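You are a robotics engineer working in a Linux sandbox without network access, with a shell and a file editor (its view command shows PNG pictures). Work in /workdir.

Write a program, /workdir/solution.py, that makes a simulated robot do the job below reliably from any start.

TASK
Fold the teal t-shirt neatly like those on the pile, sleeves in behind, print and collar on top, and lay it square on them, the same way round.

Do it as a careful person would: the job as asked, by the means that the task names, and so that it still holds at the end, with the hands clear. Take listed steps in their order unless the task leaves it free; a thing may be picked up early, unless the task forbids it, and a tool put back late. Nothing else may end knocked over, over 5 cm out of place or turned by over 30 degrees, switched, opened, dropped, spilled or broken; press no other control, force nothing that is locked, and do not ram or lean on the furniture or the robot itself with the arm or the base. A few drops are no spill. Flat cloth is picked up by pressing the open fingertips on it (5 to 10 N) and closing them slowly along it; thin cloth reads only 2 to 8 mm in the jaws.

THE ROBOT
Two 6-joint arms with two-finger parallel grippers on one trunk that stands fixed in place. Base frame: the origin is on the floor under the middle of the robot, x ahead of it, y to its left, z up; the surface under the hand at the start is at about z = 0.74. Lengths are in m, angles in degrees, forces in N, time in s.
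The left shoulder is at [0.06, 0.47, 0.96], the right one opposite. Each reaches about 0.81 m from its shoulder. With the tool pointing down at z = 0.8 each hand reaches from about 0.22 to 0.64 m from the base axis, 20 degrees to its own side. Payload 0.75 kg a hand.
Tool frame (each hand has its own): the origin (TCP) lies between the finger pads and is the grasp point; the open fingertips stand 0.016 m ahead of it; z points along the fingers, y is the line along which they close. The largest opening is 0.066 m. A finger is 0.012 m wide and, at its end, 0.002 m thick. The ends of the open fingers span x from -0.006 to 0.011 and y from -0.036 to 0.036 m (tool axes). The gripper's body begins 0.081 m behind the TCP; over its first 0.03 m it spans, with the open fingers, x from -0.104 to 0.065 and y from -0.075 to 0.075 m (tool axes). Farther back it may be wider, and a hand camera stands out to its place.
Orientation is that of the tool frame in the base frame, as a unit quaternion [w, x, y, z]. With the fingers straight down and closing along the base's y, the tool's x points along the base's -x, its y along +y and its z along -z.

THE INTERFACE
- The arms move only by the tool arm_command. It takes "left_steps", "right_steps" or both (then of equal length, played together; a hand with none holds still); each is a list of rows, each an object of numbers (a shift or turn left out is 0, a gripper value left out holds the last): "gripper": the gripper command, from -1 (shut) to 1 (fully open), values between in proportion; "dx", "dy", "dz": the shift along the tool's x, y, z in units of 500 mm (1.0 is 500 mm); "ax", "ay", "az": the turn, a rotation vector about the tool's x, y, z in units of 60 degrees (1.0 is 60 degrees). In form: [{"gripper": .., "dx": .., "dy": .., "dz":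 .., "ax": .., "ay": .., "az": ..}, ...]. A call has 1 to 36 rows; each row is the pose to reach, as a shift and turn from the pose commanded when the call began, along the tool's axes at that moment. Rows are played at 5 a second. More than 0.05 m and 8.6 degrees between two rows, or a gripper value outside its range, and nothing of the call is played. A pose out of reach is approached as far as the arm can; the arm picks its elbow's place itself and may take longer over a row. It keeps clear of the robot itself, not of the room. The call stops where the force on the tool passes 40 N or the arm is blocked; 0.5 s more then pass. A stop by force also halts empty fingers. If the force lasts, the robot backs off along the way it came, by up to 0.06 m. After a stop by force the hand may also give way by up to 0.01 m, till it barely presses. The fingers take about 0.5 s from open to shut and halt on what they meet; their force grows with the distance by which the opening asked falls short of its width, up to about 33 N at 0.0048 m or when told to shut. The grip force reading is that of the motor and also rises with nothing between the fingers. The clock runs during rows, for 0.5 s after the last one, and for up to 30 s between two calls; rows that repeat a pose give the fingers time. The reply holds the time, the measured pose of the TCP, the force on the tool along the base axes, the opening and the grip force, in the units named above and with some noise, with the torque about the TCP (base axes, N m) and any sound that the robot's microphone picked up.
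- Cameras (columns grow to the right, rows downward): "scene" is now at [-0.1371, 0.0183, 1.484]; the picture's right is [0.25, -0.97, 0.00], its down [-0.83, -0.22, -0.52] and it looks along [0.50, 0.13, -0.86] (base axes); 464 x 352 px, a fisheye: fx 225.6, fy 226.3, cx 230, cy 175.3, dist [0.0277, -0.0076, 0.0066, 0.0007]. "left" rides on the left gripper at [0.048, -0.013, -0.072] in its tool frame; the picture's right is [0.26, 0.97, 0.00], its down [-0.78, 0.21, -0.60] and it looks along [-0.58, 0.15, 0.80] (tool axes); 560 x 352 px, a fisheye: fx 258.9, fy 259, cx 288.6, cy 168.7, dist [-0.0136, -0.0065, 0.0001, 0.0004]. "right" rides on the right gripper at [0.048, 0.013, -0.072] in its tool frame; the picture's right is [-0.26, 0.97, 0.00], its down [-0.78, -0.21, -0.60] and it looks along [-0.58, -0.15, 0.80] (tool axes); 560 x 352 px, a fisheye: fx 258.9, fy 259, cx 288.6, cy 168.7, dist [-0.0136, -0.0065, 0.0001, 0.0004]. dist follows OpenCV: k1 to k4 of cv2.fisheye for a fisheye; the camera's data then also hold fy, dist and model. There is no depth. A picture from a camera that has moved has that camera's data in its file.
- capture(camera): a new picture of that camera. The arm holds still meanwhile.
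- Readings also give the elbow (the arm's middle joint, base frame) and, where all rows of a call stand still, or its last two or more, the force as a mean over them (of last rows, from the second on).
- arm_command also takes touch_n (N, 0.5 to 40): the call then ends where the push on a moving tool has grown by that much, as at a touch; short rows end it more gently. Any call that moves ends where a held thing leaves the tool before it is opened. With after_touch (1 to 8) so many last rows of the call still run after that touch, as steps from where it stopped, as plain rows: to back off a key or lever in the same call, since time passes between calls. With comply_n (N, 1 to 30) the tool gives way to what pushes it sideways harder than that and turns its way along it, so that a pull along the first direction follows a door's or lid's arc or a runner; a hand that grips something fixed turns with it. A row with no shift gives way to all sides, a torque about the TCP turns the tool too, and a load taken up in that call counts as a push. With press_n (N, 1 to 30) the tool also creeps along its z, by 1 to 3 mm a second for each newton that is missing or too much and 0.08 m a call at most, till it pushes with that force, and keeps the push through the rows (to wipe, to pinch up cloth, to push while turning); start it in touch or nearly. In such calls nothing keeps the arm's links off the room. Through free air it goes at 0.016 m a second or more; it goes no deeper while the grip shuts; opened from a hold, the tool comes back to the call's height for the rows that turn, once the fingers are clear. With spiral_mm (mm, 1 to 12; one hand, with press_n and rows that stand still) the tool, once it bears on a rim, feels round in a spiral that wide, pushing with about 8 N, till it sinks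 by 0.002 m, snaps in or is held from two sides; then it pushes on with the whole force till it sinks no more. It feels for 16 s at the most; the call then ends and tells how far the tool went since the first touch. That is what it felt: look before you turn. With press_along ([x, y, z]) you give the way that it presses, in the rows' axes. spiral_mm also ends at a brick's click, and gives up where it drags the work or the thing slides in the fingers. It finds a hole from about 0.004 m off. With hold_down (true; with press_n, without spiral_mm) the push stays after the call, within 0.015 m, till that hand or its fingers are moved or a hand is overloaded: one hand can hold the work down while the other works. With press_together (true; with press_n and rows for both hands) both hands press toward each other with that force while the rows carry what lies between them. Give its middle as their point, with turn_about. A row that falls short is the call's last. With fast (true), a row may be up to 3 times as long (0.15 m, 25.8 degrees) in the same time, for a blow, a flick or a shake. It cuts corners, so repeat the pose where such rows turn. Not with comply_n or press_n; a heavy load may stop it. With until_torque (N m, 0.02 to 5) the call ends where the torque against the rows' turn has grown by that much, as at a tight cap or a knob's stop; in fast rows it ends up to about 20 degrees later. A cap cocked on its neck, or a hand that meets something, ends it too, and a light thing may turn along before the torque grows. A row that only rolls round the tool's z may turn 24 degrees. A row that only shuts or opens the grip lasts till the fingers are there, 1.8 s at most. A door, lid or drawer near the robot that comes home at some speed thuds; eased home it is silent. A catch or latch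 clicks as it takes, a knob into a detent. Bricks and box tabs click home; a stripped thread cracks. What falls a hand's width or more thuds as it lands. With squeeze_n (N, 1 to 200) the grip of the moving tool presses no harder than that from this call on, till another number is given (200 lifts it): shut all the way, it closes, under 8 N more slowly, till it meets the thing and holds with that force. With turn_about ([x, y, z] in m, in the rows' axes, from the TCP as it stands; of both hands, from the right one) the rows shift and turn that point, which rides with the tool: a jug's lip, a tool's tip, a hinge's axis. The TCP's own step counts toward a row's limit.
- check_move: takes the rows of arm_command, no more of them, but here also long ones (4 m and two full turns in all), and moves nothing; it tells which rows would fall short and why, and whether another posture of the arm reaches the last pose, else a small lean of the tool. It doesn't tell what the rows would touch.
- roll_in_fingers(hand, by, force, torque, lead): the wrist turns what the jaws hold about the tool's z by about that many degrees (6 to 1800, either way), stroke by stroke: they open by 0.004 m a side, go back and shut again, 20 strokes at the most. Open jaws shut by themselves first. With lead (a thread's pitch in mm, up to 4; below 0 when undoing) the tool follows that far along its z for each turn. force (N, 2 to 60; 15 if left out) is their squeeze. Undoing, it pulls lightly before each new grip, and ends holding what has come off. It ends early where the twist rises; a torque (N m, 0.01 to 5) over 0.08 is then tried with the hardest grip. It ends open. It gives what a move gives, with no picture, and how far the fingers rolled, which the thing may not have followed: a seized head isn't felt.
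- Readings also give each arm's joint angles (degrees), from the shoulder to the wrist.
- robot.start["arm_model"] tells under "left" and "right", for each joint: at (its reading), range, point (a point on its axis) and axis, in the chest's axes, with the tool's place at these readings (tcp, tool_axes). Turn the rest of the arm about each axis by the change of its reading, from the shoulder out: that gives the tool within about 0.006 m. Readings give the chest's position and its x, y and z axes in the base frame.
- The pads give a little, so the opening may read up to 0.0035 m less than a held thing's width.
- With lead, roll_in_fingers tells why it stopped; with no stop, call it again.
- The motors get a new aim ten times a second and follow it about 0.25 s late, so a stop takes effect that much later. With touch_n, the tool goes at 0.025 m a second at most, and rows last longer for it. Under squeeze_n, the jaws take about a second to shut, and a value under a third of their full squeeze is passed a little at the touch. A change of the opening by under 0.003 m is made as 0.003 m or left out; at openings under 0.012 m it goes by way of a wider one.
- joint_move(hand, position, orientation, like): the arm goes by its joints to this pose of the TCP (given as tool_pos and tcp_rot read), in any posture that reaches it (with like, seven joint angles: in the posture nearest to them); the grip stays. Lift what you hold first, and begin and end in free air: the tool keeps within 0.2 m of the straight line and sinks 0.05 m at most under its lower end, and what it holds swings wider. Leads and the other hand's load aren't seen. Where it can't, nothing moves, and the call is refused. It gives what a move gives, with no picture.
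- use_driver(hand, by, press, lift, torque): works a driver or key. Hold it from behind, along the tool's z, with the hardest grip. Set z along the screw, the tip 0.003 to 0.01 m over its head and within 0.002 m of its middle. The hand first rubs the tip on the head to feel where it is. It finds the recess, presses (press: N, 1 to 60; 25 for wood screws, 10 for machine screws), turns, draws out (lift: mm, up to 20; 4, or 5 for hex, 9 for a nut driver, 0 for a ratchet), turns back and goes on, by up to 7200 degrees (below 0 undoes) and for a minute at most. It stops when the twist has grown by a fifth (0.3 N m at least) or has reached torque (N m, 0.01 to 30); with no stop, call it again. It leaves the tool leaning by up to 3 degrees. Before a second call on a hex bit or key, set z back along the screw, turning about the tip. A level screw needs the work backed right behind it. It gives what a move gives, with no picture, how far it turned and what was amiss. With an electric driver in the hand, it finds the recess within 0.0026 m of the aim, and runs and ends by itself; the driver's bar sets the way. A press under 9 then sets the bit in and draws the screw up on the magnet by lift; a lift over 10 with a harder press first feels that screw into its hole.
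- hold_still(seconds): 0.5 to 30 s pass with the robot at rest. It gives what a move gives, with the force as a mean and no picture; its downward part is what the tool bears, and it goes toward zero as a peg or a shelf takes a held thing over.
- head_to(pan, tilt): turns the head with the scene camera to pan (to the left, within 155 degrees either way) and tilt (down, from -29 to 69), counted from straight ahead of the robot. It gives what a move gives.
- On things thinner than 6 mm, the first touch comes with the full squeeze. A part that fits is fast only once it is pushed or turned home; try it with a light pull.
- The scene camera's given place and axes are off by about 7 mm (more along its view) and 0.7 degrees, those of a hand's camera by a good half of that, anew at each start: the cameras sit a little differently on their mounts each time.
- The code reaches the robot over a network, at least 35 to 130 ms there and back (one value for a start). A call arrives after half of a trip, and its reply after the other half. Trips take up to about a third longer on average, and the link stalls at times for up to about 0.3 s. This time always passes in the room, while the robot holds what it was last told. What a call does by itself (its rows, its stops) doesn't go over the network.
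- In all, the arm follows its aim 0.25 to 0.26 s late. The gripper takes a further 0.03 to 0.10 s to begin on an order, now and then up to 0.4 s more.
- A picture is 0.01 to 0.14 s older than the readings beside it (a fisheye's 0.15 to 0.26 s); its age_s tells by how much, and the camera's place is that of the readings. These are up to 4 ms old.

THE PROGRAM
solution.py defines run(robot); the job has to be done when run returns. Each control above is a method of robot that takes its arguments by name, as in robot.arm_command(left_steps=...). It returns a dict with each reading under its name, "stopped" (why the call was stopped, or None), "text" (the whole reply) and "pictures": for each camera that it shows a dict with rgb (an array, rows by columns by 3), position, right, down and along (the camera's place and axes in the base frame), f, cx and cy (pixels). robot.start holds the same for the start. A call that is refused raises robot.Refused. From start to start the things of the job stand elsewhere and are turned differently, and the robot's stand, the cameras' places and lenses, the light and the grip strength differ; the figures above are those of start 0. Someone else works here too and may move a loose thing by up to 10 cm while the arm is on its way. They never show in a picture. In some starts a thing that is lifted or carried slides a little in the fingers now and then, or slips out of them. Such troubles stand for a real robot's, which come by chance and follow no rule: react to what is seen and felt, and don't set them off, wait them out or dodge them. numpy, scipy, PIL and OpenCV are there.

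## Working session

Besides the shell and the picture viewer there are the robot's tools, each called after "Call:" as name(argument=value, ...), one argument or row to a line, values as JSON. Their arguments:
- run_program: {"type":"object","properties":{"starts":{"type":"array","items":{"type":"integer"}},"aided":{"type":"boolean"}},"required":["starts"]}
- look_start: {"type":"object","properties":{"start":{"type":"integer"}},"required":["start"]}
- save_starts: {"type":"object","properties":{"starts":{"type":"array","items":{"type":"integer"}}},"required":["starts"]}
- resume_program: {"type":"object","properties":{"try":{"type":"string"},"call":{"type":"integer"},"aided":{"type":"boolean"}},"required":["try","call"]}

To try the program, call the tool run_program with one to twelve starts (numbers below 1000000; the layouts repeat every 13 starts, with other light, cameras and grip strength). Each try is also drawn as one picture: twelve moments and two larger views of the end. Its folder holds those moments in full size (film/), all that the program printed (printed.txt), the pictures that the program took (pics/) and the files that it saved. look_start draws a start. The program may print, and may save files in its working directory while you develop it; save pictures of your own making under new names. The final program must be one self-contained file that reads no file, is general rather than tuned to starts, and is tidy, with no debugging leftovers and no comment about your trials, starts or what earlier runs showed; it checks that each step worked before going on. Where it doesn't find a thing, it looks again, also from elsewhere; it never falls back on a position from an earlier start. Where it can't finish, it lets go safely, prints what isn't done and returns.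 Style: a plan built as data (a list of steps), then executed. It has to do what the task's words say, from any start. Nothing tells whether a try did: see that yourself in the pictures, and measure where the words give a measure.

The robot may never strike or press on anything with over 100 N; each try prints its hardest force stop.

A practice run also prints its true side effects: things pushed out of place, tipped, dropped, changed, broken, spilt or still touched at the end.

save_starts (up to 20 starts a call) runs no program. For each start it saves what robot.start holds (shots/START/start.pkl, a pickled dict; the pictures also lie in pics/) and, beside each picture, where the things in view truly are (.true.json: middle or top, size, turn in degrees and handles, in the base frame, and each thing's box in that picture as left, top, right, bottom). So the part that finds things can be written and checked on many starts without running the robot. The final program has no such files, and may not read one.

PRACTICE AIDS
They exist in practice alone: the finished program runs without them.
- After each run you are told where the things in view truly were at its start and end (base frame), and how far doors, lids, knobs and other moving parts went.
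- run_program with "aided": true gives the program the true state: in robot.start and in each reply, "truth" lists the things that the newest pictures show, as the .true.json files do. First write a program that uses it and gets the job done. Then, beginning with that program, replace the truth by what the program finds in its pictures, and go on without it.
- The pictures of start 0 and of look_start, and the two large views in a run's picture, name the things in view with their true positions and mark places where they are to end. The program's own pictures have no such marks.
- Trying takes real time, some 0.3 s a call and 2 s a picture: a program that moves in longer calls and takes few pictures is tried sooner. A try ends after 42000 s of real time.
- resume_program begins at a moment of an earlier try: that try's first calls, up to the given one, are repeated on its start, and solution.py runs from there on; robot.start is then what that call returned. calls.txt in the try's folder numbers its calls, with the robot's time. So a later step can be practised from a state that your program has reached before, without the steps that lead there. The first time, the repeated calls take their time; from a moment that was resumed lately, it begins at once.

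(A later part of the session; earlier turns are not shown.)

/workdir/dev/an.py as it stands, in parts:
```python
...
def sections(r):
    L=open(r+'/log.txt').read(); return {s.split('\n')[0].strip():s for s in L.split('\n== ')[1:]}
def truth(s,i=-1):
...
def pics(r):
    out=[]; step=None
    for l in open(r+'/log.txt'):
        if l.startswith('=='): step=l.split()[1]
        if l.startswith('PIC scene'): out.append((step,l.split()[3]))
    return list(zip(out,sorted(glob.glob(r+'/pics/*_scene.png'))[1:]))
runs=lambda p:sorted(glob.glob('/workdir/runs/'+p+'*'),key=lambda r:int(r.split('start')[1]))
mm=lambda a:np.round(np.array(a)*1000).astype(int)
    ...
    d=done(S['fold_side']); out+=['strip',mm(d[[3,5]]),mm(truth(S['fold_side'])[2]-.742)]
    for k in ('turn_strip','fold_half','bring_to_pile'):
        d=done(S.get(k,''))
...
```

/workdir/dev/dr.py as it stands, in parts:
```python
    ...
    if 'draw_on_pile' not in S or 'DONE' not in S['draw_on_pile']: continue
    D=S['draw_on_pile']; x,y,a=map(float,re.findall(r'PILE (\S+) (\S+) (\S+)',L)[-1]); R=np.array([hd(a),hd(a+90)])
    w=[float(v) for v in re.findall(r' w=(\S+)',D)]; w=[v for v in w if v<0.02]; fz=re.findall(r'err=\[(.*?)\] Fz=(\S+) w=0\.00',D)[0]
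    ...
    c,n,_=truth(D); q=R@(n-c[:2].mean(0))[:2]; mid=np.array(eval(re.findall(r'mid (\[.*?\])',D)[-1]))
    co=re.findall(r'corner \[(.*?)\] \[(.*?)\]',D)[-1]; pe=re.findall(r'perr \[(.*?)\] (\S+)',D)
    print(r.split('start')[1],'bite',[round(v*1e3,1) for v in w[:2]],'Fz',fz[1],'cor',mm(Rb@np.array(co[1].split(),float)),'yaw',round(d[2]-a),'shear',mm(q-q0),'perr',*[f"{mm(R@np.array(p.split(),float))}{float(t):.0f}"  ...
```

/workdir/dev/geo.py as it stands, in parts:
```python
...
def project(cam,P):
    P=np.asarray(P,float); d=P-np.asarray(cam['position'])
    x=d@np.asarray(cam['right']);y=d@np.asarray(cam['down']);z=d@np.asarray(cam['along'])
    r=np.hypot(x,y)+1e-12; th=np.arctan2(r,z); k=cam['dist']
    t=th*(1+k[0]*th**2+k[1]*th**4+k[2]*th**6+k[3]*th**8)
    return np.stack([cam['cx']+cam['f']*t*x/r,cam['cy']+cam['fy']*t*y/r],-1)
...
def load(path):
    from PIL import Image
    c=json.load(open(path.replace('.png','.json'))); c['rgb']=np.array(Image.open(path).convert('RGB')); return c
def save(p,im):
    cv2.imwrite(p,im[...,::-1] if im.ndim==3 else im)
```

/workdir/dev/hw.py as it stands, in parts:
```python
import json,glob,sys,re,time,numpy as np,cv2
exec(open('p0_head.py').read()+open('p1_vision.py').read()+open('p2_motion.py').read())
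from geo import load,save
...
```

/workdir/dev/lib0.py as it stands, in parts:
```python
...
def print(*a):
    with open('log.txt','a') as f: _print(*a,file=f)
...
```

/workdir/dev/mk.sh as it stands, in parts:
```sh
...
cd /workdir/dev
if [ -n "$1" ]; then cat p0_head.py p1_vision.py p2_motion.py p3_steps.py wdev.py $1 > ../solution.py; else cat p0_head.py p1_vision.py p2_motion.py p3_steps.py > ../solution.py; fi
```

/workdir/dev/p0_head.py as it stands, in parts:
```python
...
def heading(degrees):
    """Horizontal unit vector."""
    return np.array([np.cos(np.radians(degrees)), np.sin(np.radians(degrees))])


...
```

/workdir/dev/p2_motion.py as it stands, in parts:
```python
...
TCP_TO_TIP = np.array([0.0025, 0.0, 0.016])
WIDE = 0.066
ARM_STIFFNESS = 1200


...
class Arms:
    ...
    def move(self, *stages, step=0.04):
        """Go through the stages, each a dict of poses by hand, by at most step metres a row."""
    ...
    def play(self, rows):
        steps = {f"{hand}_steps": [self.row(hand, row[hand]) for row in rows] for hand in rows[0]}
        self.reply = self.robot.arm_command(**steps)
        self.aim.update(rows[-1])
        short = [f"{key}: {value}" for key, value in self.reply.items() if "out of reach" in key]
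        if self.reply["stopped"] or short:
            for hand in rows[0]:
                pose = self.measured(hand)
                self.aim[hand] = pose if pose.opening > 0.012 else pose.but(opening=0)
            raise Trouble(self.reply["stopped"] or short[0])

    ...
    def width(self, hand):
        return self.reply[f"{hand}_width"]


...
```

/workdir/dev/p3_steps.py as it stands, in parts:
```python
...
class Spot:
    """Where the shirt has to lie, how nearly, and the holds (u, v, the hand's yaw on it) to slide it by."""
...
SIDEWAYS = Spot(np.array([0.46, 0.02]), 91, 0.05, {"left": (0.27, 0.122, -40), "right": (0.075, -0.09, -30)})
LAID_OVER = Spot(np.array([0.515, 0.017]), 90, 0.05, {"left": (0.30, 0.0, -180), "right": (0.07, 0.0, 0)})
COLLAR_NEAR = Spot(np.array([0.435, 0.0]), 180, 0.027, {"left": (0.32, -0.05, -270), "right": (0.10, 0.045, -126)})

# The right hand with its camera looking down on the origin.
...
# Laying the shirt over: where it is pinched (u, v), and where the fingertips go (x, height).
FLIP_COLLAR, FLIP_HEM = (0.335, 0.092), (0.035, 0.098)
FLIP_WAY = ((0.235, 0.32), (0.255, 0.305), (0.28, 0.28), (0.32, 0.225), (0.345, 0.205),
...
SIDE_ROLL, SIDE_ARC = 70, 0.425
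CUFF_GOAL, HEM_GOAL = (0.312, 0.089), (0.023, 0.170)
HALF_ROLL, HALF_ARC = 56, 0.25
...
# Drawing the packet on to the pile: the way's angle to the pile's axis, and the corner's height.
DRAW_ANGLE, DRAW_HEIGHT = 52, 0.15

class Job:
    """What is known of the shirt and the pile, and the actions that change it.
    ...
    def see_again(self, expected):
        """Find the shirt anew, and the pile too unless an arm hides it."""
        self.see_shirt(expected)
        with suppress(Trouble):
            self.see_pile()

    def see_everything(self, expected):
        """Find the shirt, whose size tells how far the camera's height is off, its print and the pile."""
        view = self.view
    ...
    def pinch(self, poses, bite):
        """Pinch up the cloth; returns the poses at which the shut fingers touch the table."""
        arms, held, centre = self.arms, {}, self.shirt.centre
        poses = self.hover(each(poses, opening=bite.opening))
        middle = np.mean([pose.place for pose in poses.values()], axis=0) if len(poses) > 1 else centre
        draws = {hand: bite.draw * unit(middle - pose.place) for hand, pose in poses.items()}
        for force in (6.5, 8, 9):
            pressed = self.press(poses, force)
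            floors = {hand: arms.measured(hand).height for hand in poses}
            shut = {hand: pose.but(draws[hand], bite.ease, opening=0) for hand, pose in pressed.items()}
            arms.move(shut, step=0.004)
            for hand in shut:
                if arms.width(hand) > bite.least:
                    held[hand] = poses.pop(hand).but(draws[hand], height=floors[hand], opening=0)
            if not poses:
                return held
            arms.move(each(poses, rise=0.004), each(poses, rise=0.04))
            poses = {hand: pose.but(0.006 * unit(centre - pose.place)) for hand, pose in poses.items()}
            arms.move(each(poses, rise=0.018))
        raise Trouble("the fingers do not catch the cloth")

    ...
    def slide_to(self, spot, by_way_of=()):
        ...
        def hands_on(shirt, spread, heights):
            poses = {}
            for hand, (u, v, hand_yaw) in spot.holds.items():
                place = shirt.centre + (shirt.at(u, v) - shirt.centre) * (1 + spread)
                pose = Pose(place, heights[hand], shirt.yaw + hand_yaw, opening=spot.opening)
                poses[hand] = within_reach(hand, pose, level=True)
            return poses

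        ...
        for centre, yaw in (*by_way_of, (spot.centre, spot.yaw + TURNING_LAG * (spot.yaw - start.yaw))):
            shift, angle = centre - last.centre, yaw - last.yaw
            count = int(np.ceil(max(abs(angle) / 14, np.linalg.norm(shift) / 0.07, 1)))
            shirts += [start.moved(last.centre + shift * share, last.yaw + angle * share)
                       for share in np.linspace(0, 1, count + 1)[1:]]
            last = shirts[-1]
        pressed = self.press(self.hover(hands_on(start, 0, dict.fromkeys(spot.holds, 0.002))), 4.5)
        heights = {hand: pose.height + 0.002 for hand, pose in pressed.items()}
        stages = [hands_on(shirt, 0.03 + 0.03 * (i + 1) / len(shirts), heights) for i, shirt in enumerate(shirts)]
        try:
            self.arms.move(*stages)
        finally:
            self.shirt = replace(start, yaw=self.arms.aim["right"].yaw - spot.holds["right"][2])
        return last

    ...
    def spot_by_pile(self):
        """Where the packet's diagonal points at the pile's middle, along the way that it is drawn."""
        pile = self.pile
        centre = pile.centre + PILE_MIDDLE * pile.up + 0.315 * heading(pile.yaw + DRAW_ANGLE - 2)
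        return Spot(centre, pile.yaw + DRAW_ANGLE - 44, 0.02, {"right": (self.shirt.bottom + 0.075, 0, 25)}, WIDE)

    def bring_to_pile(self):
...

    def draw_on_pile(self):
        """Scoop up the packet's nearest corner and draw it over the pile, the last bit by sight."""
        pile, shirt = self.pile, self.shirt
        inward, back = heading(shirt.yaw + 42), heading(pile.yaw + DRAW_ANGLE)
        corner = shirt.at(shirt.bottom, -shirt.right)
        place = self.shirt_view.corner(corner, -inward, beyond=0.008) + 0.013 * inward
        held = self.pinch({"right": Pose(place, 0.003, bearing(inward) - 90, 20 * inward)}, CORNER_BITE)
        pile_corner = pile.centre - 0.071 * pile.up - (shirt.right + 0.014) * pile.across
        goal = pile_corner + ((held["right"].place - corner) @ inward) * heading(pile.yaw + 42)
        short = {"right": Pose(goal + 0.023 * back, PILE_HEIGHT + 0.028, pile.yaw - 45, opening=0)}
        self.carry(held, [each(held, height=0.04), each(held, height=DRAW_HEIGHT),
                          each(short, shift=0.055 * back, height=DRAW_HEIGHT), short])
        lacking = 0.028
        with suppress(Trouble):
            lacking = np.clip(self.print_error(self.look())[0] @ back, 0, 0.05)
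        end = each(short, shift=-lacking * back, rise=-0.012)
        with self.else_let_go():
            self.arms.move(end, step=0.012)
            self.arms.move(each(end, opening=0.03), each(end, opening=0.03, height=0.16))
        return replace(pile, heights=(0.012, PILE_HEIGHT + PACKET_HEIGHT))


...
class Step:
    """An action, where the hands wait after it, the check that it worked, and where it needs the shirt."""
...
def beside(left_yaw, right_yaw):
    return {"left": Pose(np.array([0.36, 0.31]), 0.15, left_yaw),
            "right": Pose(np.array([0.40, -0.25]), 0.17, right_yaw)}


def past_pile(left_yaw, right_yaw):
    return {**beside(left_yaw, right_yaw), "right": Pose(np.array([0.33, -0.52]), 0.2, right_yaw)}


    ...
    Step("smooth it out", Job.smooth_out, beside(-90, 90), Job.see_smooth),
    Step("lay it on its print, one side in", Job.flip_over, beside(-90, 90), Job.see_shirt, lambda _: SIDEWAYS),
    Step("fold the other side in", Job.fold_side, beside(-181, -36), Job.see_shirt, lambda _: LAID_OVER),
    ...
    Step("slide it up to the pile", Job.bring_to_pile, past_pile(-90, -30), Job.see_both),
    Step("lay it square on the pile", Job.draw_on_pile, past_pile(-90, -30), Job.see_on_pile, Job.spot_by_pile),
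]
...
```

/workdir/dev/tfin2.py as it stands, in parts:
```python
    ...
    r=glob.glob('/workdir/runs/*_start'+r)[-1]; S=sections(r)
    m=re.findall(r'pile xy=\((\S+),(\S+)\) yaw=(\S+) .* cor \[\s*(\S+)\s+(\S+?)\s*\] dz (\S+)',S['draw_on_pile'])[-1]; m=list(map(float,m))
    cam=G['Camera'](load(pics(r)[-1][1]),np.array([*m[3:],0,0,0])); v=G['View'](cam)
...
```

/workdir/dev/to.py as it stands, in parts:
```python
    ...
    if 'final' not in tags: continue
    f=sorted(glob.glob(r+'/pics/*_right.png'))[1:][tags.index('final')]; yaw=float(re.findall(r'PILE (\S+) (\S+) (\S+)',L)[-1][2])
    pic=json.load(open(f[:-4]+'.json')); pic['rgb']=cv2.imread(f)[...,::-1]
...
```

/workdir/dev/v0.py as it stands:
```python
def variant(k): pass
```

View /workdir/dev/t.png

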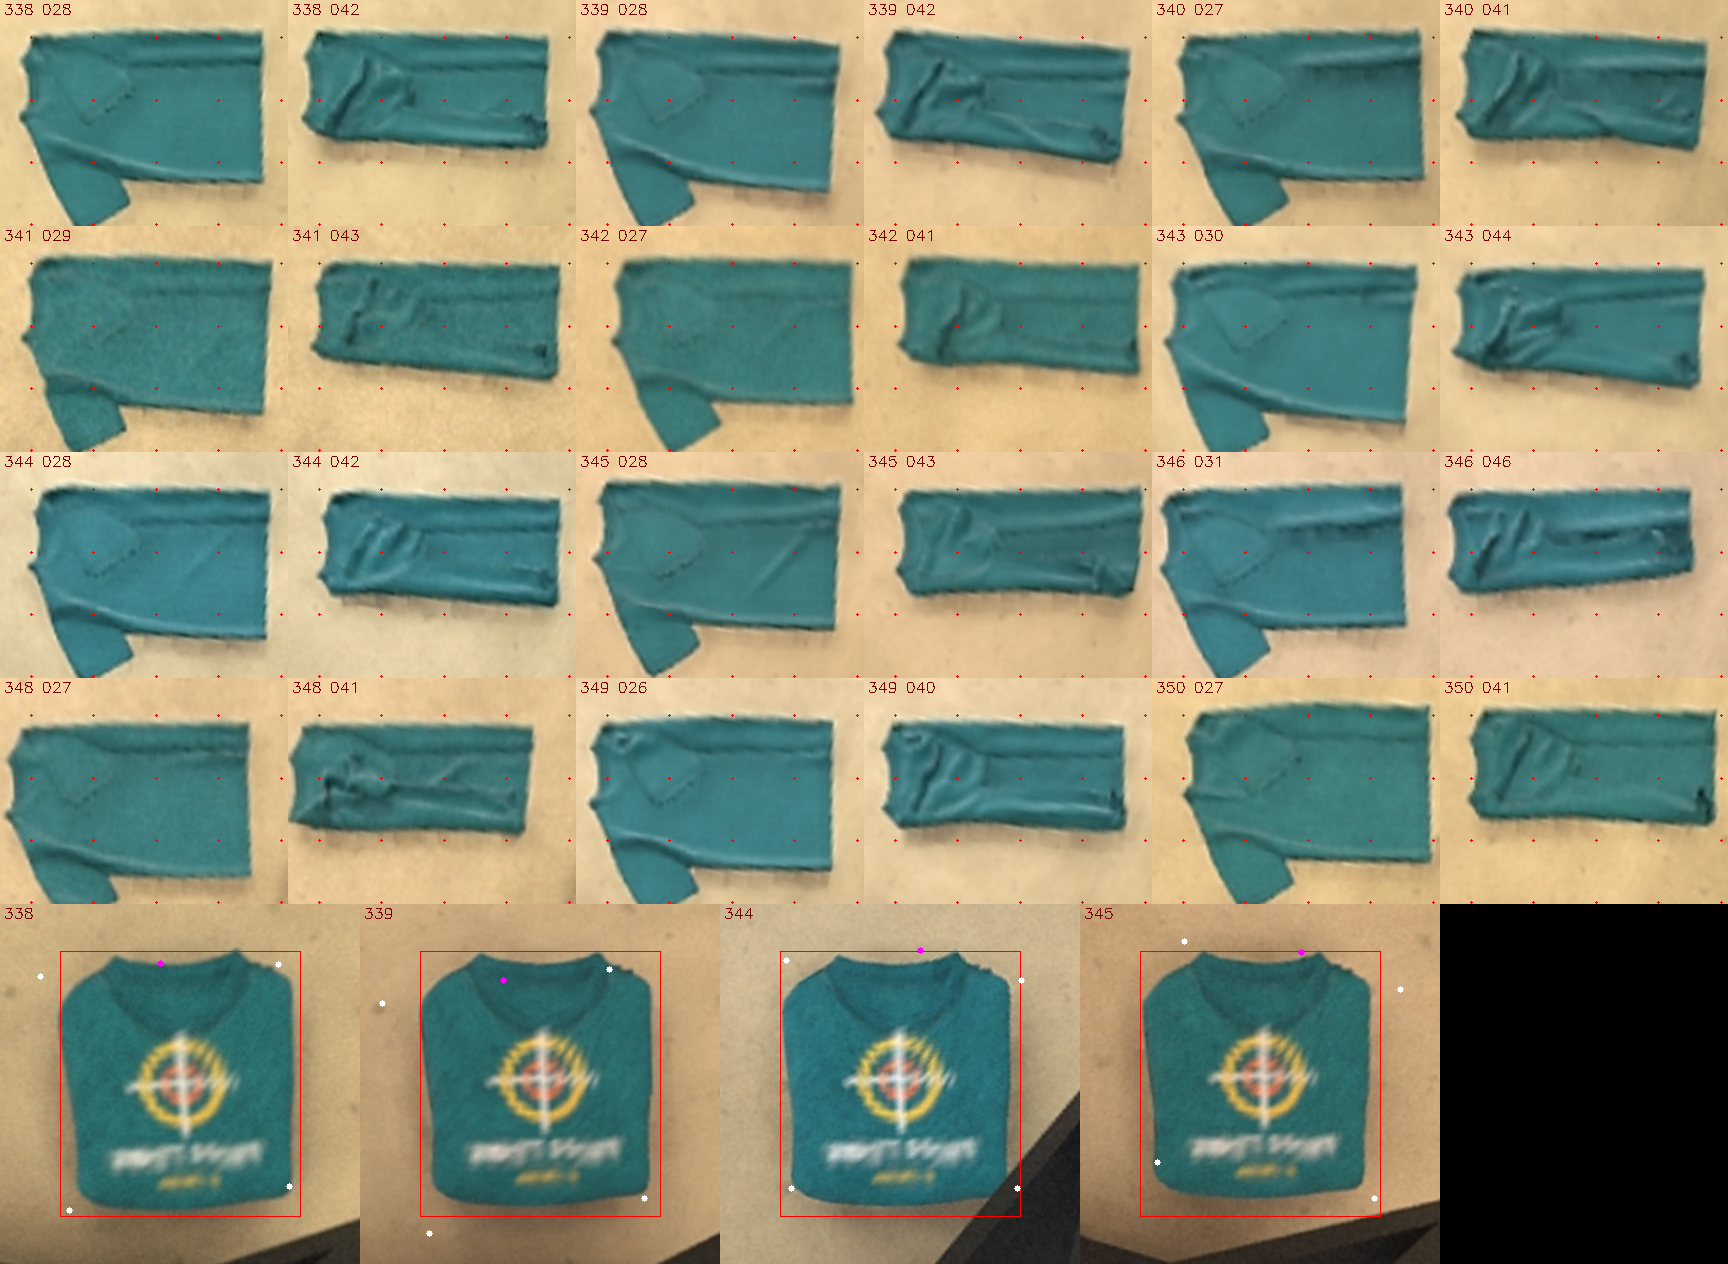

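```bash
cd /workdir/dev; cat > pl.py <<'E'
import re,sys,numpy as np
from an import *
hd=lambda a:np.array([np.cos(np.radians(a)),np.sin(np.radians(a))])
rot=lambda a:np.array([hd(a),hd(a+90)])
def quad(T):
    c=np.array(eval(T))[:,:2]; return c
def orient(c,a):
    q=(rot(a)@(c-c.mean(0)).T).T; bl,br,tl,tr=[q[np.argmax(q@d)] for d in ([-1,1],[-1,-1],[1,1],[1,-1])]
    side=lambda p:np.degrees(np.arctan2(p[1],p[0]))
    return side(tl+tr-bl-br),side(bl+tl-br-tr)-90,br+rot(a)@c.mean(0)
rows=[]
for r in [r for p in sys.argv[1:] for r in runs(p)]:
    S=sections(r); L=open(r+'/log.txt').read()
    if 'draw_on_pile' not in S or 'DONE' not in S['draw_on_pile']: continue
    D=S['draw_on_pile']; x,y,a=map(float,re.findall(r'PILE (\S+) (\S+) (\S+)',L)[-1]); P=np.array([x,y]); Rd=rot(a+52); R=rot(a)
    pe=np.array(re.findall(r'pile xy=\((\S+),(\S+)\) yaw=(\S+)',S['bring_to_pile'])[-1],float)
    pre=(S['bring_to_pile']+D).split('PIC scene')
    T=re.findall(r'TRUTH .*? corners (\[\[.*?\]\]) mid (\[.*?\])',S['bring_to_pile']+D.split('w=0.00')[0])[-1]; c0=quad(T[0]); m0=np.array(eval(T[1]))[:2]
    T=re.findall(r'TRUTH .*? corners (\[\[.*?\]\]) mid (\[.*?\])',D)[-1]; c1=quad(T[0]); m1=np.array(eval(T[1]))[:2]
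    A=re.findall(r'r aim=\[(.*?)\] h=(\S+) err=\[(.*?)\] Fz=\S+ w=(0\.00\d+)',D); A=[(np.array(p.split(),float)+np.array(e.split(),float)[:2]/1000,float(w)) for p,h,e,w in A]
    b,e=A[-3][0],A[-1][0]; y0=orient(c0,a+8); y1=orient(c1,a)
    pr=re.findall(r'perr \[(.*?)\] (\S+)',D)
    v0=m0-b; v1=m1-e; ang=lambda v:np.degrees(np.arctan2(v[1],v[0]))-a
    row=dict(n=int(r.split('start')[1]),w=A[-3][1]*1e3,pile_lat=(Rd@(pe[:2]-P))[1]*1e3,pile_al=(Rd@(pe[:2]-P))[0]*1e3,pile_yaw=pe[2]-a,yaw0=8+(y0[0]+y0[1])/2,m0_lat=(Rd@(m0-P))[1]*1e3,b_lat=(Rd@(b-P))[1]*1e3,len0=np.linalg.norm(v0)*1e3,ang0=ang(v0),e_lat=(Rd@(e-P))[1]*1e3,len1=np.linalg.norm(v1)*1e3,ang1=ang(v1),yaw1=(y1[0]+y1[1])/2,lat=(Rd@(m1-P))[1]*1e3,al=(Rd@(m1-P))[0]*1e3,p_lat=(Rd@np.array(pr[0][0].split(),float))[1]*1e3,p_yaw=float(pr[-1][1]))
    rows.append(row)
print(*[k.rjust(8) for k in rows[0]])
for r in rows: print(*[f'{v:8.0f}' for v in r.values()])
M=np.array([list(r.values()) for r in rows]); print(*[f'{v:8.1f}' for v in M.mean(0)]); print(*[f'{v:8.1f}' for v in M.std(0)])
K=list(rows[0]); C=np.corrcoef(M.T)
for k in ('lat','yaw1','al','ang1'): print(*[f'{v:8.2f}' for v in C[K.index(k)]],k)
E
python3 pl.py 020 025 026
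```

```text
       n        w pile_lat  pile_al pile_yaw     yaw0   m0_lat    b_lat     len0     ang0    e_lat     len1     ang1     yaw1      lat       al    p_lat    p_yaw
     143        5       10       -6        1        8        8       -6       89       61        3       90       55        0        8       -5       15        6
     144        8        7       -6        1       11        6      -17       77       70       -4       85       57       -0        4      -11       10       17
     145        6       10       -9        0        7        2      -16       81       65        3       81       51       -5        1        0        5       -2
     146        7       12      -10        2        9       17        2       81       63        4       81       57        4       12        1        7        1
     147        7        8       -1        2        5        5       -2       76       58       -1       81       55        2        3       -4       -2        0
     148        2        5      -10        1        9       -9      -37       92       70       -6       93       55       -3       -1       -7       -7       -3
     149        6        2       -9        2        5        5       -8       76       62       -5       83       63        4       10      -13        2        3
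     150        5        8       -9       -0        9        7       -9       93       62        0       95       60        6       13        2       17        5
     151        6        4       -8        1        1       -5      -12       88       56       -7       89       56       -0       -0      -14        5        1
     154        6       -1       -9        0        7       -9      -30       90       66       -1       95       57        2        8       -4        9        5
     155        7       12       -8        1       10      -15      -24       81       58        3       84       55        0        7       -4        2        1
     325        5        3       -3        1        5        3      -14       83       63       -5       84       56        0        1      -12        3        4
     326        7       16        3       -1        5        2       -9       77       60        9       79       53       -3       11       -2       -1        1
     327        6        5       -8        1        8       -1      -11       83       59       -3       79       57        5        4       -2        4        9
     328        8        4       -3        2        7        2      -14       76       64       -9       81       57        0       -1        2      -12        2
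     329        6       13       -8       -2        5        2      -11       76       62        9       75       52       -2        9      -14        7        1
     330        2        7      -10        1       13       -1      -34      106       70       -5      112       57        9        5       14        5       -2
     331        2        2      -13        1       11       13      -14       95       68       -7      119       56       10        2       10       -8        3
     332        6       11       -1       -0       -1       -4      -12       79       58        2       81       51       -7        1      -10        1       -2
     334        6       -1       -1        2        4       -8      -15       77       57      -13       77       51       -1      -14       -3      -20       -2
     335        8       10       -5       -0       12        8        1       71       57        4       71       51        4        3        3       -7       11
     336        6        6       -6        0        4       -3       -7       80       55        3       79       50       -2       -0       -5       -6        1
     337        7        4       -9        1        5       -9      -15       86       56       -6       89       55        3       -1       -7       -2        7
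     338        8        7       -1        1        6       11       -3      102       60       -4      100       59        5        9        3       16        5
     339        6       15       -7        0        7       12       -1       89       60        4       95       63        9       22        1       21       10
     340        8        3       -9        1        8        6      -14       84       66       -9       84       54       -2       -7       -2       -9       -2
     341        7        6      -15       -2        7        4      -19       72       71       -3       74       55       -5        2        1       -8       -3
     342        7       10       -9        0        8        4      -14       63       68       -1       75       51       -8       -2        1        3      -12
     343        8        9      -11        1        9      -13      -23       88       59       -6       88       53        5       -4        5       -7        1
     344        7        4      -10        1        6        9       -1       78       60      -10       83       55       -1       -5       -5       -9        2
     345        7        3        4        1        5      -17      -35       83       64       -9       80       51       -9      -11       -9      -10       -7
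     346        6       -3       -1        1        5      -15      -23       71       59      -14       81       59        2       -4       -1      -17       -5
     348        8       12      -12        0        6        1       -7       82       57        3       77       52        4        3        4      -10       10
     349        8        9       -5        1        9        4      -13       61       69       -6       66       57       -3       -0        6       -1       -9
     350        4       12       -6        0        4      -15      -39       82       69        1       89       59       -6       12       -0        8       -3
   277.9      6.2      7.0     -6.6      0.6      6.8      0.3    -14.5     82.0     62.4     -2.3     85.0     55.3      0.5      2.8     -2.2      0.2      1.6
    88.0      1.6      4.5      4.3      1.0      2.9      8.7     10.6      9.3      4.7      5.7     10.5      3.3      4.7      7.1      6.5      9.5      5.8
   -0.31    -0.17     0.59    -0.19    -0.29     0.20     0.41     0.26     0.25     0.06     0.69     0.27     0.59     0.41     1.00     0.09     0.80     0.42 lat
   -0.07    -0.21    -0.05    -0.33     0.24     0.48     0.37     0.32     0.53    -0.21    -0.01     0.57     0.50     1.00     0.41     0.43     0.24     0.59 yaw1
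    0.32    -0.16     0.14    -0.26    -0.00     0.59     0.22    -0.04     0.21     0.27    -0.03     0.33     0.10     0.43     0.09     1.00    -0.07    -0.11 al
   -0.24    -0.21    -0.12    -0.17     0.29     0.17     0.25     0.03     0.27     0.22    -0.17     0.42     1.00     0.50     0.59     0.10     0.47     0.27 ang1
```

```bash
cd /workdir/dev; ls ../runs/024_start313 ../runs/024_start313/film; ls ../runs/024_start313/pics | tail -8; python3 - <<'E'
s=open('p3_steps.py').read()
s=s.replace("beyond=0.008) + 0.013 * inward","beyond=0.008) + 0.008 * heading(shirt.yaw + 75)")
s=s.replace("FLIP_COLLAR, FLIP_HEM = (0.335, 0.092), (0.035, 0.098)","FLIP_COLLAR, FLIP_HEM = (0.335, 0.090), (0.035, 0.095)")
s=s.replace("CUFF_GOAL, HEM_GOAL = (0.312, 0.089), (0.023, 0.170)","CUFF_GOAL, HEM_GOAL = (0.312, 0.083), (0.023, 0.161)")
s=s.replace("DRAW_ANGLE, DRAW_HEIGHT = 52, 0.15","DRAW_ANGLE, DRAW_HEIGHT = 51, 0.15")
s=s.replace("""            arms.move(shut, step=0.004)
            for hand in shut:
                if arms.width(hand) > bite.least:
""","""            with suppress(Trouble):
                arms.move(shut, step=0.004)
            for hand in shut:
                if bite.least < arms.width(hand) < THICKEST_BITE:
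""")
open('p3_steps.py','w').write(s)
s=open('p2_motion.py').read()
s=s.replace("WIDE = 0.066\n","WIDE = 0.066\nTHICKEST_BITE = 0.014\n").replace("pose.opening > 0.012","pose.opening > THICKEST_BITE")
open('p2_motion.py','w').write(s)
E
awk 'length>110{print FILENAME": "FNR": "length}' p0_head.py p1_vision.py p2_motion.py p3_steps.py
```

```text
../runs/024_start313:
calls.txt
film
film.png
pics
printed.txt
solution.py

../runs/024_start313/film:
00_0s.png
01_16s.png
02_22s.png
03_35s.png
04_50s.png
05_67s.png
06_76s.png
07_93s.png
08_104s.png
09_114s.png
10_123s.png
11_133s.png
069_scene.json
069_scene.png
071_scene.json
071_scene.png
078_scene.json
078_scene.png
083_scene.json
083_scene.png
p3_steps.py: 43: 115
p3_steps.py: 326: 114
p3_steps.py: 424: 114
p3_steps.py: 479: 112
p3_steps.py: 484: 112
```

```bash
cd /workdir/dev; python3 - <<'E'
s=open('p3_steps.py').read()
def rep(a,b):
    global s
    assert s.count(a)==1,a
    s=s.replace(a,b)
rep('''COLLAR_NEAR = Spot(np.array([0.435, 0.0]), 180, 0.027, {"left": (0.32, -0.05, -270), "right": (0.10, 0.045, -126)})''',
'''COLLAR_NEAR = Spot(np.array([0.435, 0.0]), 180, 0.027,
                   {"left": (0.32, -0.05, -270), "right": (0.10, 0.045, -126)})''')
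rep('''        stages = [hands_on(shirt, 0.03 + 0.03 * (i + 1) / len(shirts), heights) for i, shirt in enumerate(shirts)]
''','''        spreads = np.linspace(0.03, 0.06, len(shirts) + 1)[1:]
        stages = [hands_on(shirt, spread, heights) for shirt, spread in zip(shirts, spreads)]
''')
rep('''        return Spot(centre, pile.yaw + DRAW_ANGLE - 44, 0.02, {"right": (self.shirt.bottom + 0.075, 0, 25)}, WIDE)
''','''        holds = {"right": (self.shirt.bottom + 0.075, 0, 25)}
        return Spot(centre, pile.yaw + DRAW_ANGLE - 44, 0.02, holds, WIDE)
''')
rep('''    Step("lay it on its print, one side in", Job.flip_over, beside(-90, 90), Job.see_shirt, lambda _: SIDEWAYS),''',
'''    Step("turn it over, one side in", Job.flip_over, beside(-90, 90), Job.see_shirt, lambda _: SIDEWAYS),''')
rep('''    Step("lay it square on the pile", Job.draw_on_pile, past_pile(-90, -30), Job.see_on_pile, Job.spot_by_pile),''',
'''    Step("lay it on the pile", Job.draw_on_pile, past_pile(-90, -30), Job.see_on_pile, Job.spot_by_pile),''')
open('p3_steps.py','w').write(s)
E
awk 'length>110{print FILENAME": "FNR": "length}' p0_head.py p1_vision.py p2_motion.py p3_steps.py
./mk.sh v0.py; python3 mock2.py 0 1 2 3 4 5 6 7 8 10 11 12 | sort -u | cut -c1-170 | grep -v ' 6[89]\., ' | head; echo; ./mk.sh; python3 -m pyflakes ../solution.py 2>&1 | head; grep -n -i "truth\|open(\|note(" ../solution.py; wc ../solution.py; mkdir -p old27; cp p0_head.py p1_vision.py p2_motion.py p3_steps.py old27/
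```

```text
0 time 126; 1 time 118; 2 time 117; 3 time 118; 4 time 116; 5 time 122; 6 time 117; 7 time 119; 8 time 117; 10 time 116; 11 time 118; 12 time 117; 

python3.13: No module named pyflakes
 1006  5226 45677 ../solution.py
```

Call:
run_program(
  starts=[351,352,353,354,355,356,357,358,360,361,362,363],
)

```text
start 351: the program ran to its end; ended at 137 s after 74 calls; force stops 0; side effects: none; picture: runs/027_start351/film.png
truly, at the start (base frame, m): teal t-shirt middle [0.423, 0.035, 0.742], its own corners (two of the hem, then the upper outer ends) [[0.192, 0.142, 0.742], [0.252, -0.153, 0.742], [0.567, -0.171, 0.743], [0.476, 0.28, 0.743]], the middle of its top edge [0.599, 0.07, 0.742], 100% lying open; folded teal t-shirt middle [0.344, -0.401, 0.791], turned -78.0 degrees; folded teal t-shirt middle [0.343, -0.392, 0.77], turned -76.0 degrees; folded teal t-shirt middle [0.34, -0.399, 0.75], turned -79.0 degrees
truly, at the end (base frame, m): teal t-shirt middle [0.347, -0.408, 0.813], its own corners (two of the hem, then the upper outer ends) [[0.422, -0.375, 0.808], [0.427, -0.443, 0.813], [0.352, -0.401, 0.805], [0.393, -0.434, 0.82]], the middle of its top edge [0.438, -0.372, 0.803], 28% lying open; folded teal t-shirt middle [0.344, -0.401, 0.791], turned -78.0 degrees; folded teal t-shirt middle [0.343, -0.392, 0.77], turned -76.0 degrees; folded teal t-shirt middle [0.34, -0.399, 0.75], turned -79.0 degrees
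The shirt lies folded on the pile.

start 352: the program ran to its end; ended at 132 s after 72 calls; force stops 0; side effects: none; picture: runs/027_start352/film.png
truly, at the start (base frame, m): teal t-shirt middle [0.453, 0.061, 0.742], its own corners (two of the hem, then the upper outer ends) [[0.244, 0.206, 0.742], [0.252, -0.095, 0.742], [0.56, -0.166, 0.743], [0.547, 0.294, 0.743]], the middle of its top edge [0.633, 0.066, 0.742], 100% lying open; folded teal t-shirt middle [0.348, -0.386, 0.791], turned -84.0 degrees; folded teal t-shirt middle [0.348, -0.378, 0.77], turned -83.0 degrees; folded teal t-shirt middle [0.343, -0.385, 0.75], turned -86.0 degrees
truly, at the end (base frame, m): teal t-shirt middle [0.35, -0.384, 0.812], its own corners (two of the hem, then the upper outer ends) [[0.447, -0.332, 0.806], [0.435, -0.412, 0.809], [0.359, -0.351, 0.806], [0.378, -0.423, 0.815]], the middle of its top edge [0.439, -0.382, 0.808], 28% lying open; folded teal t-shirt middle [0.348, -0.386, 0.791], turned -84.0 degrees; folded teal t-shirt middle [0.348, -0.378, 0.77], turned -83.0 degrees; folded teal t-shirt middle [0.343, -0.385, 0.75], turned -86.0 degrees
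The shirt lies folded on the pile.

start 353: the program ran to its end; ended at 131 s after 72 calls; force stops 0; side effects: none; picture: runs/027_start353/film.png
truly, at the start (base frame, m): teal t-shirt middle [0.423, 0.016, 0.742], its own corners (two of the hem, then the upper outer ends) [[0.241, 0.195, 0.742], [0.198, -0.103, 0.742], [0.49, -0.226, 0.743], [0.556, 0.23, 0.743]], the middle of its top edge [0.601, -0.01, 0.742], 100% lying open; folded teal t-shirt middle [0.357, -0.362, 0.791], turned -79.0 degrees; folded teal t-shirt middle [0.357, -0.353, 0.77], turned -77.0 degrees; folded teal t-shirt middle [0.353, -0.361, 0.75], turned -80.0 degrees
truly, at the end (base frame, m): teal t-shirt middle [0.358, -0.368, 0.816], its own corners (two of the hem, then the upper outer ends) [[0.45, -0.305, 0.805], [0.391, -0.45, 0.795], [0.348, -0.374, 0.806], [0.373, -0.39, 0.825]], the middle of its top edge [0.46, -0.35, 0.807], 28% lying open; folded teal t-shirt middle [0.357, -0.362, 0.791], turned -79.0 degrees; folded teal t-shirt middle [0.357, -0.353, 0.77], turned -77.0 degrees; folded teal t-shirt middle [0.353, -0.361, 0.75], turned -80.0 degrees
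The shirt lies folded on the pile.

start 354: the program ran to its end; ended at 148 s after 88 calls; force stops 0; side effects: none; picture: runs/027_start354/film.png
truly, at the start (base frame, m): teal t-shirt middle [0.474, -0.041, 0.742], its own corners (two of the hem, then the upper outer ends) [[0.275, 0.117, 0.742], [0.263, -0.184, 0.742], [0.566, -0.275, 0.743], [0.583, 0.185, 0.743]], the middle of its top edge [0.654, -0.048, 0.742], 100% lying open; folded teal t-shirt middle [0.453, -0.484, 0.791], turned -112.0 degrees; folded teal t-shirt middle [0.453, -0.48, 0.77], turned -111.0 degrees; folded teal t-shirt middle [0.445, -0.484, 0.75], turned -114.0 degrees
truly, at the end (base frame, m): teal t-shirt middle [0.452, -0.479, 0.813], its own corners (two of the hem, then the upper outer ends) [[0.542, -0.486, 0.807], [0.505, -0.539, 0.81], [0.439, -0.47, 0.806], [0.451, -0.521, 0.815]], the middle of its top edge [0.536, -0.526, 0.809], 28% lying open; folded teal t-shirt middle [0.453, -0.484, 0.791], turned -112.0 degrees; folded teal t-shirt middle [0.453, -0.48, 0.77], turned -111.0 degrees; folded teal t-shirt middle [0.445, -0.484, 0.75], turned -114.0 degrees
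The shirt lies folded on the pile.

start 355: the program ran to its end; ended at 134 s after 73 calls; force stops 0; side effects: none; picture: runs/027_start355/film.png
truly, at the start (base frame, m): teal t-shirt middle [0.495, -0.087, 0.742], its own corners (two of the hem, then the upper outer ends) [[0.26, 0.01, 0.742], [0.332, -0.282, 0.742], [0.648, -0.286, 0.743], [0.538, 0.161, 0.743]], the middle of its top edge [0.67, -0.044, 0.742], 100% lying open; folded teal t-shirt middle [0.367, -0.467, 0.791], turned -102.0 degrees; folded teal t-shirt middle [0.367, -0.462, 0.77], turned -101.0 degrees; folded teal t-shirt middle [0.36, -0.467, 0.75], turned -104.0 degrees
truly, at the end (base frame, m): teal t-shirt middle [0.375, -0.463, 0.813], its own corners (two of the hem, then the upper outer ends) [[0.468, -0.431, 0.807], [0.404, -0.534, 0.81], [0.377, -0.462, 0.806], [0.406, -0.478, 0.82]], the middle of its top edge [0.465, -0.491, 0.806], 28% lying open; folded teal t-shirt middle [0.367, -0.467, 0.791], turned -102.0 degrees; folded teal t-shirt middle [0.367, -0.462, 0.77], turned -101.0 degrees; folded teal t-shirt middle [0.36, -0.467, 0.75], turned -104.0 degrees
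The shirt lies folded on the pile.

start 356: the program ran to its end; ended at 134 s after 73 calls; force stops 0; side effects: none; picture: runs/027_start356/film.png
truly, at the start (base frame, m): teal t-shirt middle [0.484, 0.015, 0.742], its own corners (two of the hem, then the upper outer ends) [[0.344, 0.227, 0.742], [0.24, -0.056, 0.743], [0.5, -0.236, 0.743], [0.658, 0.197, 0.743]], the middle of its top edge [0.654, -0.047, 0.742], 100% lying open; folded teal t-shirt middle [0.38, -0.409, 0.791], turned -60.0 degrees; folded teal t-shirt middle [0.376, -0.408, 0.77], turned -59.0 degrees; folded teal t-shirt middle [0.375, -0.414, 0.75], turned -61.0 degrees
truly, at the end (base frame, m): teal t-shirt middle [0.387, -0.41, 0.812], its own corners (two of the hem, then the upper outer ends) [[0.448, -0.341, 0.808], [0.475, -0.406, 0.816], [0.393, -0.413, 0.806], [0.431, -0.416, 0.813]], the middle of its top edge [0.467, -0.362, 0.806], 29% lying open; folded teal t-shirt middle [0.38, -0.41, 0.791], turned -60.0 degrees; folded teal t-shirt middle [0.376, -0.408, 0.77], turned -59.0 degrees; folded teal t-shirt middle [0.375, -0.414, 0.75], turned -61.0 degrees
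The shirt lies folded on the pile.

start 357: the program ran to its end; ended at 129 s after 75 calls; force stops 0; side effects: none; picture: runs/027_start357/film.png
truly, at the start (base frame, m): teal t-shirt middle [0.426, -0.061, 0.742], its own corners (two of the hem, then the upper outer ends) [[0.225, 0.095, 0.742], [0.216, -0.206, 0.742], [0.52, -0.294, 0.743], [0.534, 0.166, 0.743]], the middle of its top edge [0.606, -0.066, 0.742], 100% lying open; folded teal t-shirt middle [0.366, -0.437, 0.791], turned -110.0 degrees; folded teal t-shirt middle [0.365, -0.433, 0.77], turned -109.0 degrees; folded teal t-shirt middle [0.357, -0.437, 0.75], turned -111.0 degrees
truly, at the end (base frame, m): teal t-shirt middle [0.351, -0.427, 0.814], its own corners (two of the hem, then the upper outer ends) [[0.416, -0.405, 0.808], [0.407, -0.456, 0.81], [0.34, -0.441, 0.812], [0.388, -0.47, 0.822]], the middle of its top edge [0.455, -0.445, 0.811], 28% lying open; folded teal t-shirt middle [0.366, -0.437, 0.791], turned -110.0 degrees; folded teal t-shirt middle [0.365, -0.433, 0.77], turned -109.0 degrees; folded teal t-shirt middle [0.357, -0.437, 0.75], turned -111.0 degrees
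The shirt lies folded on the pile.

start 358: the program ran to its end; ended at 130 s after 74 calls; force stops 0; side effects: none; picture: runs/027_start358/film.png
truly, at the start (base frame, m): teal t-shirt middle [0.441, -0.047, 0.742], its own corners (two of the hem, then the upper outer ends) [[0.215, 0.069, 0.742], [0.262, -0.228, 0.742], [0.577, -0.259, 0.743], [0.504, 0.196, 0.743]], the middle of its top edge [0.619, -0.019, 0.742], 100% lying open; folded teal t-shirt middle [0.346, -0.446, 0.791], turned -72.0 degrees; folded teal t-shirt middle [0.344, -0.437, 0.77], turned -71.0 degrees; folded teal t-shirt middle [0.341, -0.445, 0.75], turned -73.0 degrees
truly, at the end (base frame, m): teal t-shirt middle [0.349, -0.456, 0.813], its own corners (two of the hem, then the upper outer ends) [[0.422, -0.397, 0.817], [0.421, -0.47, 0.811], [0.354, -0.432, 0.806], [0.387, -0.496, 0.815]], the middle of its top edge [0.434, -0.41, 0.806], 28% lying open; folded teal t-shirt middle [0.346, -0.446, 0.791], turned -72.0 degrees; folded teal t-shirt middle [0.344, -0.437, 0.77], turned -71.0 degrees; folded teal t-shirt middle [0.341, -0.445, 0.75], turned -73.0 degrees
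The shirt lies folded on the pile.

start 360: the program ran to its end; ended at 139 s after 73 calls; force stops 0; side effects: none; picture: runs/027_start360/film.png
truly, at the start (base frame, m): teal t-shirt middle [0.433, -0.075, 0.742], its own corners (two of the hem, then the upper outer ends) [[0.212, 0.051, 0.742], [0.246, -0.249, 0.742], [0.56, -0.292, 0.743], [0.507, 0.165, 0.743]], the middle of its top edge [0.612, -0.055, 0.742], 100% lying open; folded teal t-shirt middle [0.321, -0.411, 0.791], turned -86.0 degrees; folded teal t-shirt middle [0.321, -0.403, 0.77], turned -84.0 degrees; folded teal t-shirt middle [0.317, -0.411, 0.75], turned -87.0 degrees
truly, at the end (base frame, m): teal t-shirt middle [0.319, -0.412, 0.812], its own corners (two of the hem, then the upper outer ends) [[0.389, -0.351, 0.808], [0.404, -0.438, 0.812], [0.306, -0.451, 0.817], [0.365, -0.421, 0.806]], the middle of its top edge [0.418, -0.404, 0.803], 30% lying open; folded teal t-shirt middle [0.321, -0.411, 0.791], turned -86.0 degrees; folded teal t-shirt middle [0.321, -0.403, 0.77], turned -84.0 degrees; folded teal t-shirt middle [0.317, -0.411, 0.75], turned -87.0 degrees
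The shirt lies folded on the pile.

start 361: the program ran to its end; ended at 132 s after 70 calls; force stops 0; side effects: none; picture: runs/027_start361/film.png
truly, at the start (base frame, m): teal t-shirt middle [0.428, 0.04, 0.742], its own corners (two of the hem, then the upper outer ends) [[0.189, 0.127, 0.742], [0.275, -0.162, 0.742], [0.591, -0.152, 0.743], [0.46, 0.29, 0.743]], the middle of its top edge [0.601, 0.092, 0.742], 100% lying open; folded teal t-shirt middle [0.351, -0.337, 0.791], turned -114.0 degrees; folded teal t-shirt middle [0.35, -0.333, 0.77], turned -113.0 degrees; folded teal t-shirt middle [0.342, -0.337, 0.75], turned -116.0 degrees
truly, at the end (base frame, m): teal t-shirt middle [0.35, -0.338, 0.813], its own corners (two of the hem, then the upper outer ends) [[0.447, -0.345, 0.809], [0.419, -0.387, 0.81], [0.345, -0.32, 0.806], [0.365, -0.389, 0.818]], the middle of its top edge [0.442, -0.371, 0.807], 27% lying open; folded teal t-shirt middle [0.351, -0.337, 0.791], turned -114.0 degrees; folded teal t-shirt middle [0.35, -0.333, 0.77], turned -113.0 degrees; folded teal t-shirt middle [0.342, -0.337, 0.75], turned -116.0 degrees
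The shirt lies folded on the pile.

start 362: the program ran to its end; ended at 132 s after 73 calls; force stops 0; side effects: none; picture: runs/027_start362/film.png
truly, at the start (base frame, m): teal t-shirt middle [0.502, -0.089, 0.742], its own corners (two of the hem, then the upper outer ends) [[0.292, 0.056, 0.742], [0.301, -0.245, 0.742], [0.609, -0.316, 0.743], [0.596, 0.144, 0.743]], the middle of its top edge [0.682, -0.084, 0.742], 100% lying open; folded teal t-shirt middle [0.517, -0.494, 0.791], turned -90.0 degrees; folded teal t-shirt middle [0.518, -0.49, 0.77], turned -89.0 degrees; folded teal t-shirt middle [0.513, -0.496, 0.75], turned -92.0 degrees
truly, at the end (base frame, m): teal t-shirt middle [0.519, -0.495, 0.812], its own corners (two of the hem, then the upper outer ends) [[0.609, -0.457, 0.808], [0.59, -0.542, 0.809], [0.506, -0.486, 0.806], [0.547, -0.532, 0.815]], the middle of its top edge [0.614, -0.509, 0.807], 28% lying open; folded teal t-shirt middle [0.516, -0.494, 0.791], turned -90.0 degrees; folded teal t-shirt middle [0.518, -0.49, 0.77], turned -89.0 degrees; folded teal t-shirt middle [0.513, -0.496, 0.75], turned -92.0 degrees
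The shirt lies folded on the pile.

start 363: the program ran to its end; ended at 139 s after 74 calls; force stops 0; side effects: none; picture: runs/027_start363/film.png
truly, at the start (base frame, m): teal t-shirt middle [0.401, 0.07, 0.742], its own corners (two of the hem, then the upper outer ends) [[0.198, 0.224, 0.742], [0.194, -0.077, 0.742], [0.498, -0.162, 0.743], [0.505, 0.298, 0.743]], the middle of its top edge [0.581, 0.067, 0.742], 100% lying open; folded teal t-shirt middle [0.337, -0.327, 0.791], turned -72.0 degrees; folded teal t-shirt middle [0.335, -0.318, 0.77], turned -71.0 degrees; folded teal t-shirt middle [0.332, -0.326, 0.75], turned -73.0 degrees
truly, at the end (base frame, m): teal t-shirt middle [0.33, -0.32, 0.813], its own corners (two of the hem, then the upper outer ends) [[0.386, -0.264, 0.808], [0.394, -0.335, 0.814], [0.351, -0.308, 0.805], [0.365, -0.322, 0.819]], the middle of its top edge [0.427, -0.293, 0.802], 29% lying open; folded teal t-shirt middle [0.337, -0.327, 0.791], turned -72.0 degrees; folded teal t-shirt middle [0.335, -0.318, 0.77], turned -71.0 degrees; folded teal t-shirt middle [0.332, -0.326, 0.75], turned -73.0 degrees
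The shirt lies folded on the pile.
```

```bash
cd /workdir/dev; cat > ends.txt <<'E'
351 0.347 -0.408 0.438 -0.372
352 0.35 -0.384 0.439 -0.382
353 0.358 -0.368 0.46 -0.35
354 0.452 -0.479 0.536 -0.526
355 0.375 -0.463 0.465 -0.491
356 0.387 -0.41 0.467 -0.362
357 0.351 -0.427 0.455 -0.445
358 0.349 -0.456 0.434 -0.41
360 0.319 -0.412 0.418 -0.404
361 0.35 -0.338 0.442 -0.371
362 0.519 -0.495 0.614 -0.509
363 0.33 -0.32 0.427 -0.293
E
cat > ou.py <<'E'
import sys,glob,os,re,json
from geo import *
from an import runs,mm
from scipy.ndimage import binary_fill_holes
# ou.py RUN cols: overhead picture of unaided runs in the pile's axes; ends.txt holds the true middle and neck
PILES={0:(0.344,-0.401,-78),1:(0.348,-0.386,-84),2:(0.357,-0.362,-79),3:(0.453,-0.484,-112),4:(0.367,-0.467,-102),5:(0.38,-0.409,-60),6:(0.366,-0.437,-110),7:(0.346,-0.446,-72),8:(0.363,-0.419,-71),9:(0.321,-0.411,-86),10:(0.351,-0.337,-114),11:(0.517,-0.494,-90),12:(0.337,-0.327,-72)}
E={int(l.split()[0]):np.array(l.split()[1:],float) for l in open('ends.txt')}
cols=int(sys.argv[2]); res=float(os.environ.get('RES',0.00075)); h=0.135; ims=[]
def rect(c,ctr,a,z,res,h):
    u=np.array([np.cos(a),np.sin(a),0]); v=np.array([-u[1],u[0],0]); g=np.arange(h,-h,-res)
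    uv=project(c,np.array([*ctr,z])+g[:,None,None]*u+g[None,:,None]*v).astype(np.float32); return cv2.remap(c['rgb'],uv[...,0],uv[...,1],cv2.INTER_CUBIC),g
def teal(im):
    f=cv2.GaussianBlur(im.astype(np.float32),(0,0),1); m=binary_fill_holes((f[...,1]>1.25*f[...,0]+3)&(f[...,2]>1.15*f[...,0]))
    n,l,st,_=cv2.connectedComponentsWithStats(m.astype(np.uint8)); return l==1+np.argmax(st[1:,4])
for r in [r for p in sys.argv[1].split(',') for r in runs(p)]:
    s=int(r.split('start')[1]); fs=sorted(glob.glob(r+'/pics/*_right.png'))
    if len(fs)<2 or (os.environ.get('S') and str(s) not in os.environ['S'].split(',')): continue
    x,y,a=PILES[s%13]; a=np.radians(a+90); R=np.array([[np.cos(a),np.sin(a)],[-np.sin(a),np.cos(a)]]); c=load(fs[-1])
    mid,neck=R@(E[s][:2]-[x,y]),R@(E[s][2:]-[x,y])
    im,g=rect(c,(x,y),a,0.808,0.001,0.17); m=teal(im); cen=g[np.argwhere(m)].mean(0)
    ctr=np.array([x,y])+R.T@(cen-0.8*mid-[0.006,0])
    im,g=rect(c,ctr,a,0.808,res,h); m=teal(im); im=np.clip(im*(205/np.percentile(im,97)),0,255).astype(np.uint8)
    px=lambda u,v:(int((h-v)/res),int((h-u)/res))
    cv2.rectangle(im,px(0.0995,0.09),px(-0.0995,-0.09),(255,0,0),1); cv2.circle(im,px(*neck),3,(255,0,255),-1)
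    cv2.putText(im,str(s),(3,14),0,0.5,(120,0,0)); ims.append(im)
    us=g[m.sum(1)*res>0.004]; vs=g[m.sum(0)*res>0.004]; (_,_),sz,an=cv2.minAreaRect(np.argwhere(m).astype(np.float32))
    print(s,'mid',mm(mid),'neck',mm(neck),'edges out by: top,bottom,left,right',mm([us.max()-.0995,-us.min()-.0995,vs.max()-.09,-vs.min()-.09]),'box',mm(np.sort(sz)*res))
while len(ims)%cols: ims.append(ims[0]*0)
save('/workdir/dev/t.png',np.vstack([np.hstack(ims[i:i+cols]) for i in range(0,len(ims),cols)]))
E
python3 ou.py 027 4
```

```text
351 mid [ 1 -7] neck [98  9] edges out by: top,bottom,left,right [ 8 -6  5 10] box [188 196]
352 mid [2 2] neck [91 -6] edges out by: top,bottom,left,right [11 -9  2  1] box [183 202]
353 mid [ 0 -6] neck [103  -8] edges out by: top,bottom,left,right [ 5 -8 -6 13] box [187 197]
354 mid [-3  4] neck [93 -8] edges out by: top,bottom,left,right [  2 -11   0  -3] box [177 190]
355 mid [7 6] neck [101  -3] edges out by: top,bottom,left,right [ 15 -12  12   1] box [193 204]
356 mid [ 6 -4] neck [99 -3] edges out by: top,bottom,left,right [20 -7  7 12] box [194 217]
357 mid [-18   4] neck [86 23] edges out by: top,bottom,left,right [ 4 21 16  7] box [193 209]
358 mid [  0 -10] neck [95  7] edges out by: top,bottom,left,right [ 9 -9 -9 10] box [178 203]
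360 mid [-2 -1] neck [97  0] edges out by: top,bottom,left,right [ 6 -6 10 11] box [196 199]
361 mid [-1 -1] neck [97  6] edges out by: top,bottom,left,right [ 8 -7  1  4] box [185 201]
362 mid [ 2 -1] neck [ 97 -15] edges out by: top,bottom,left,right [15 -9  3  6] box [186 205]
363 mid [-4  9] neck [96  5] edges out by: top,bottom,left,right [10 -1 16  1] box [195 206]
```

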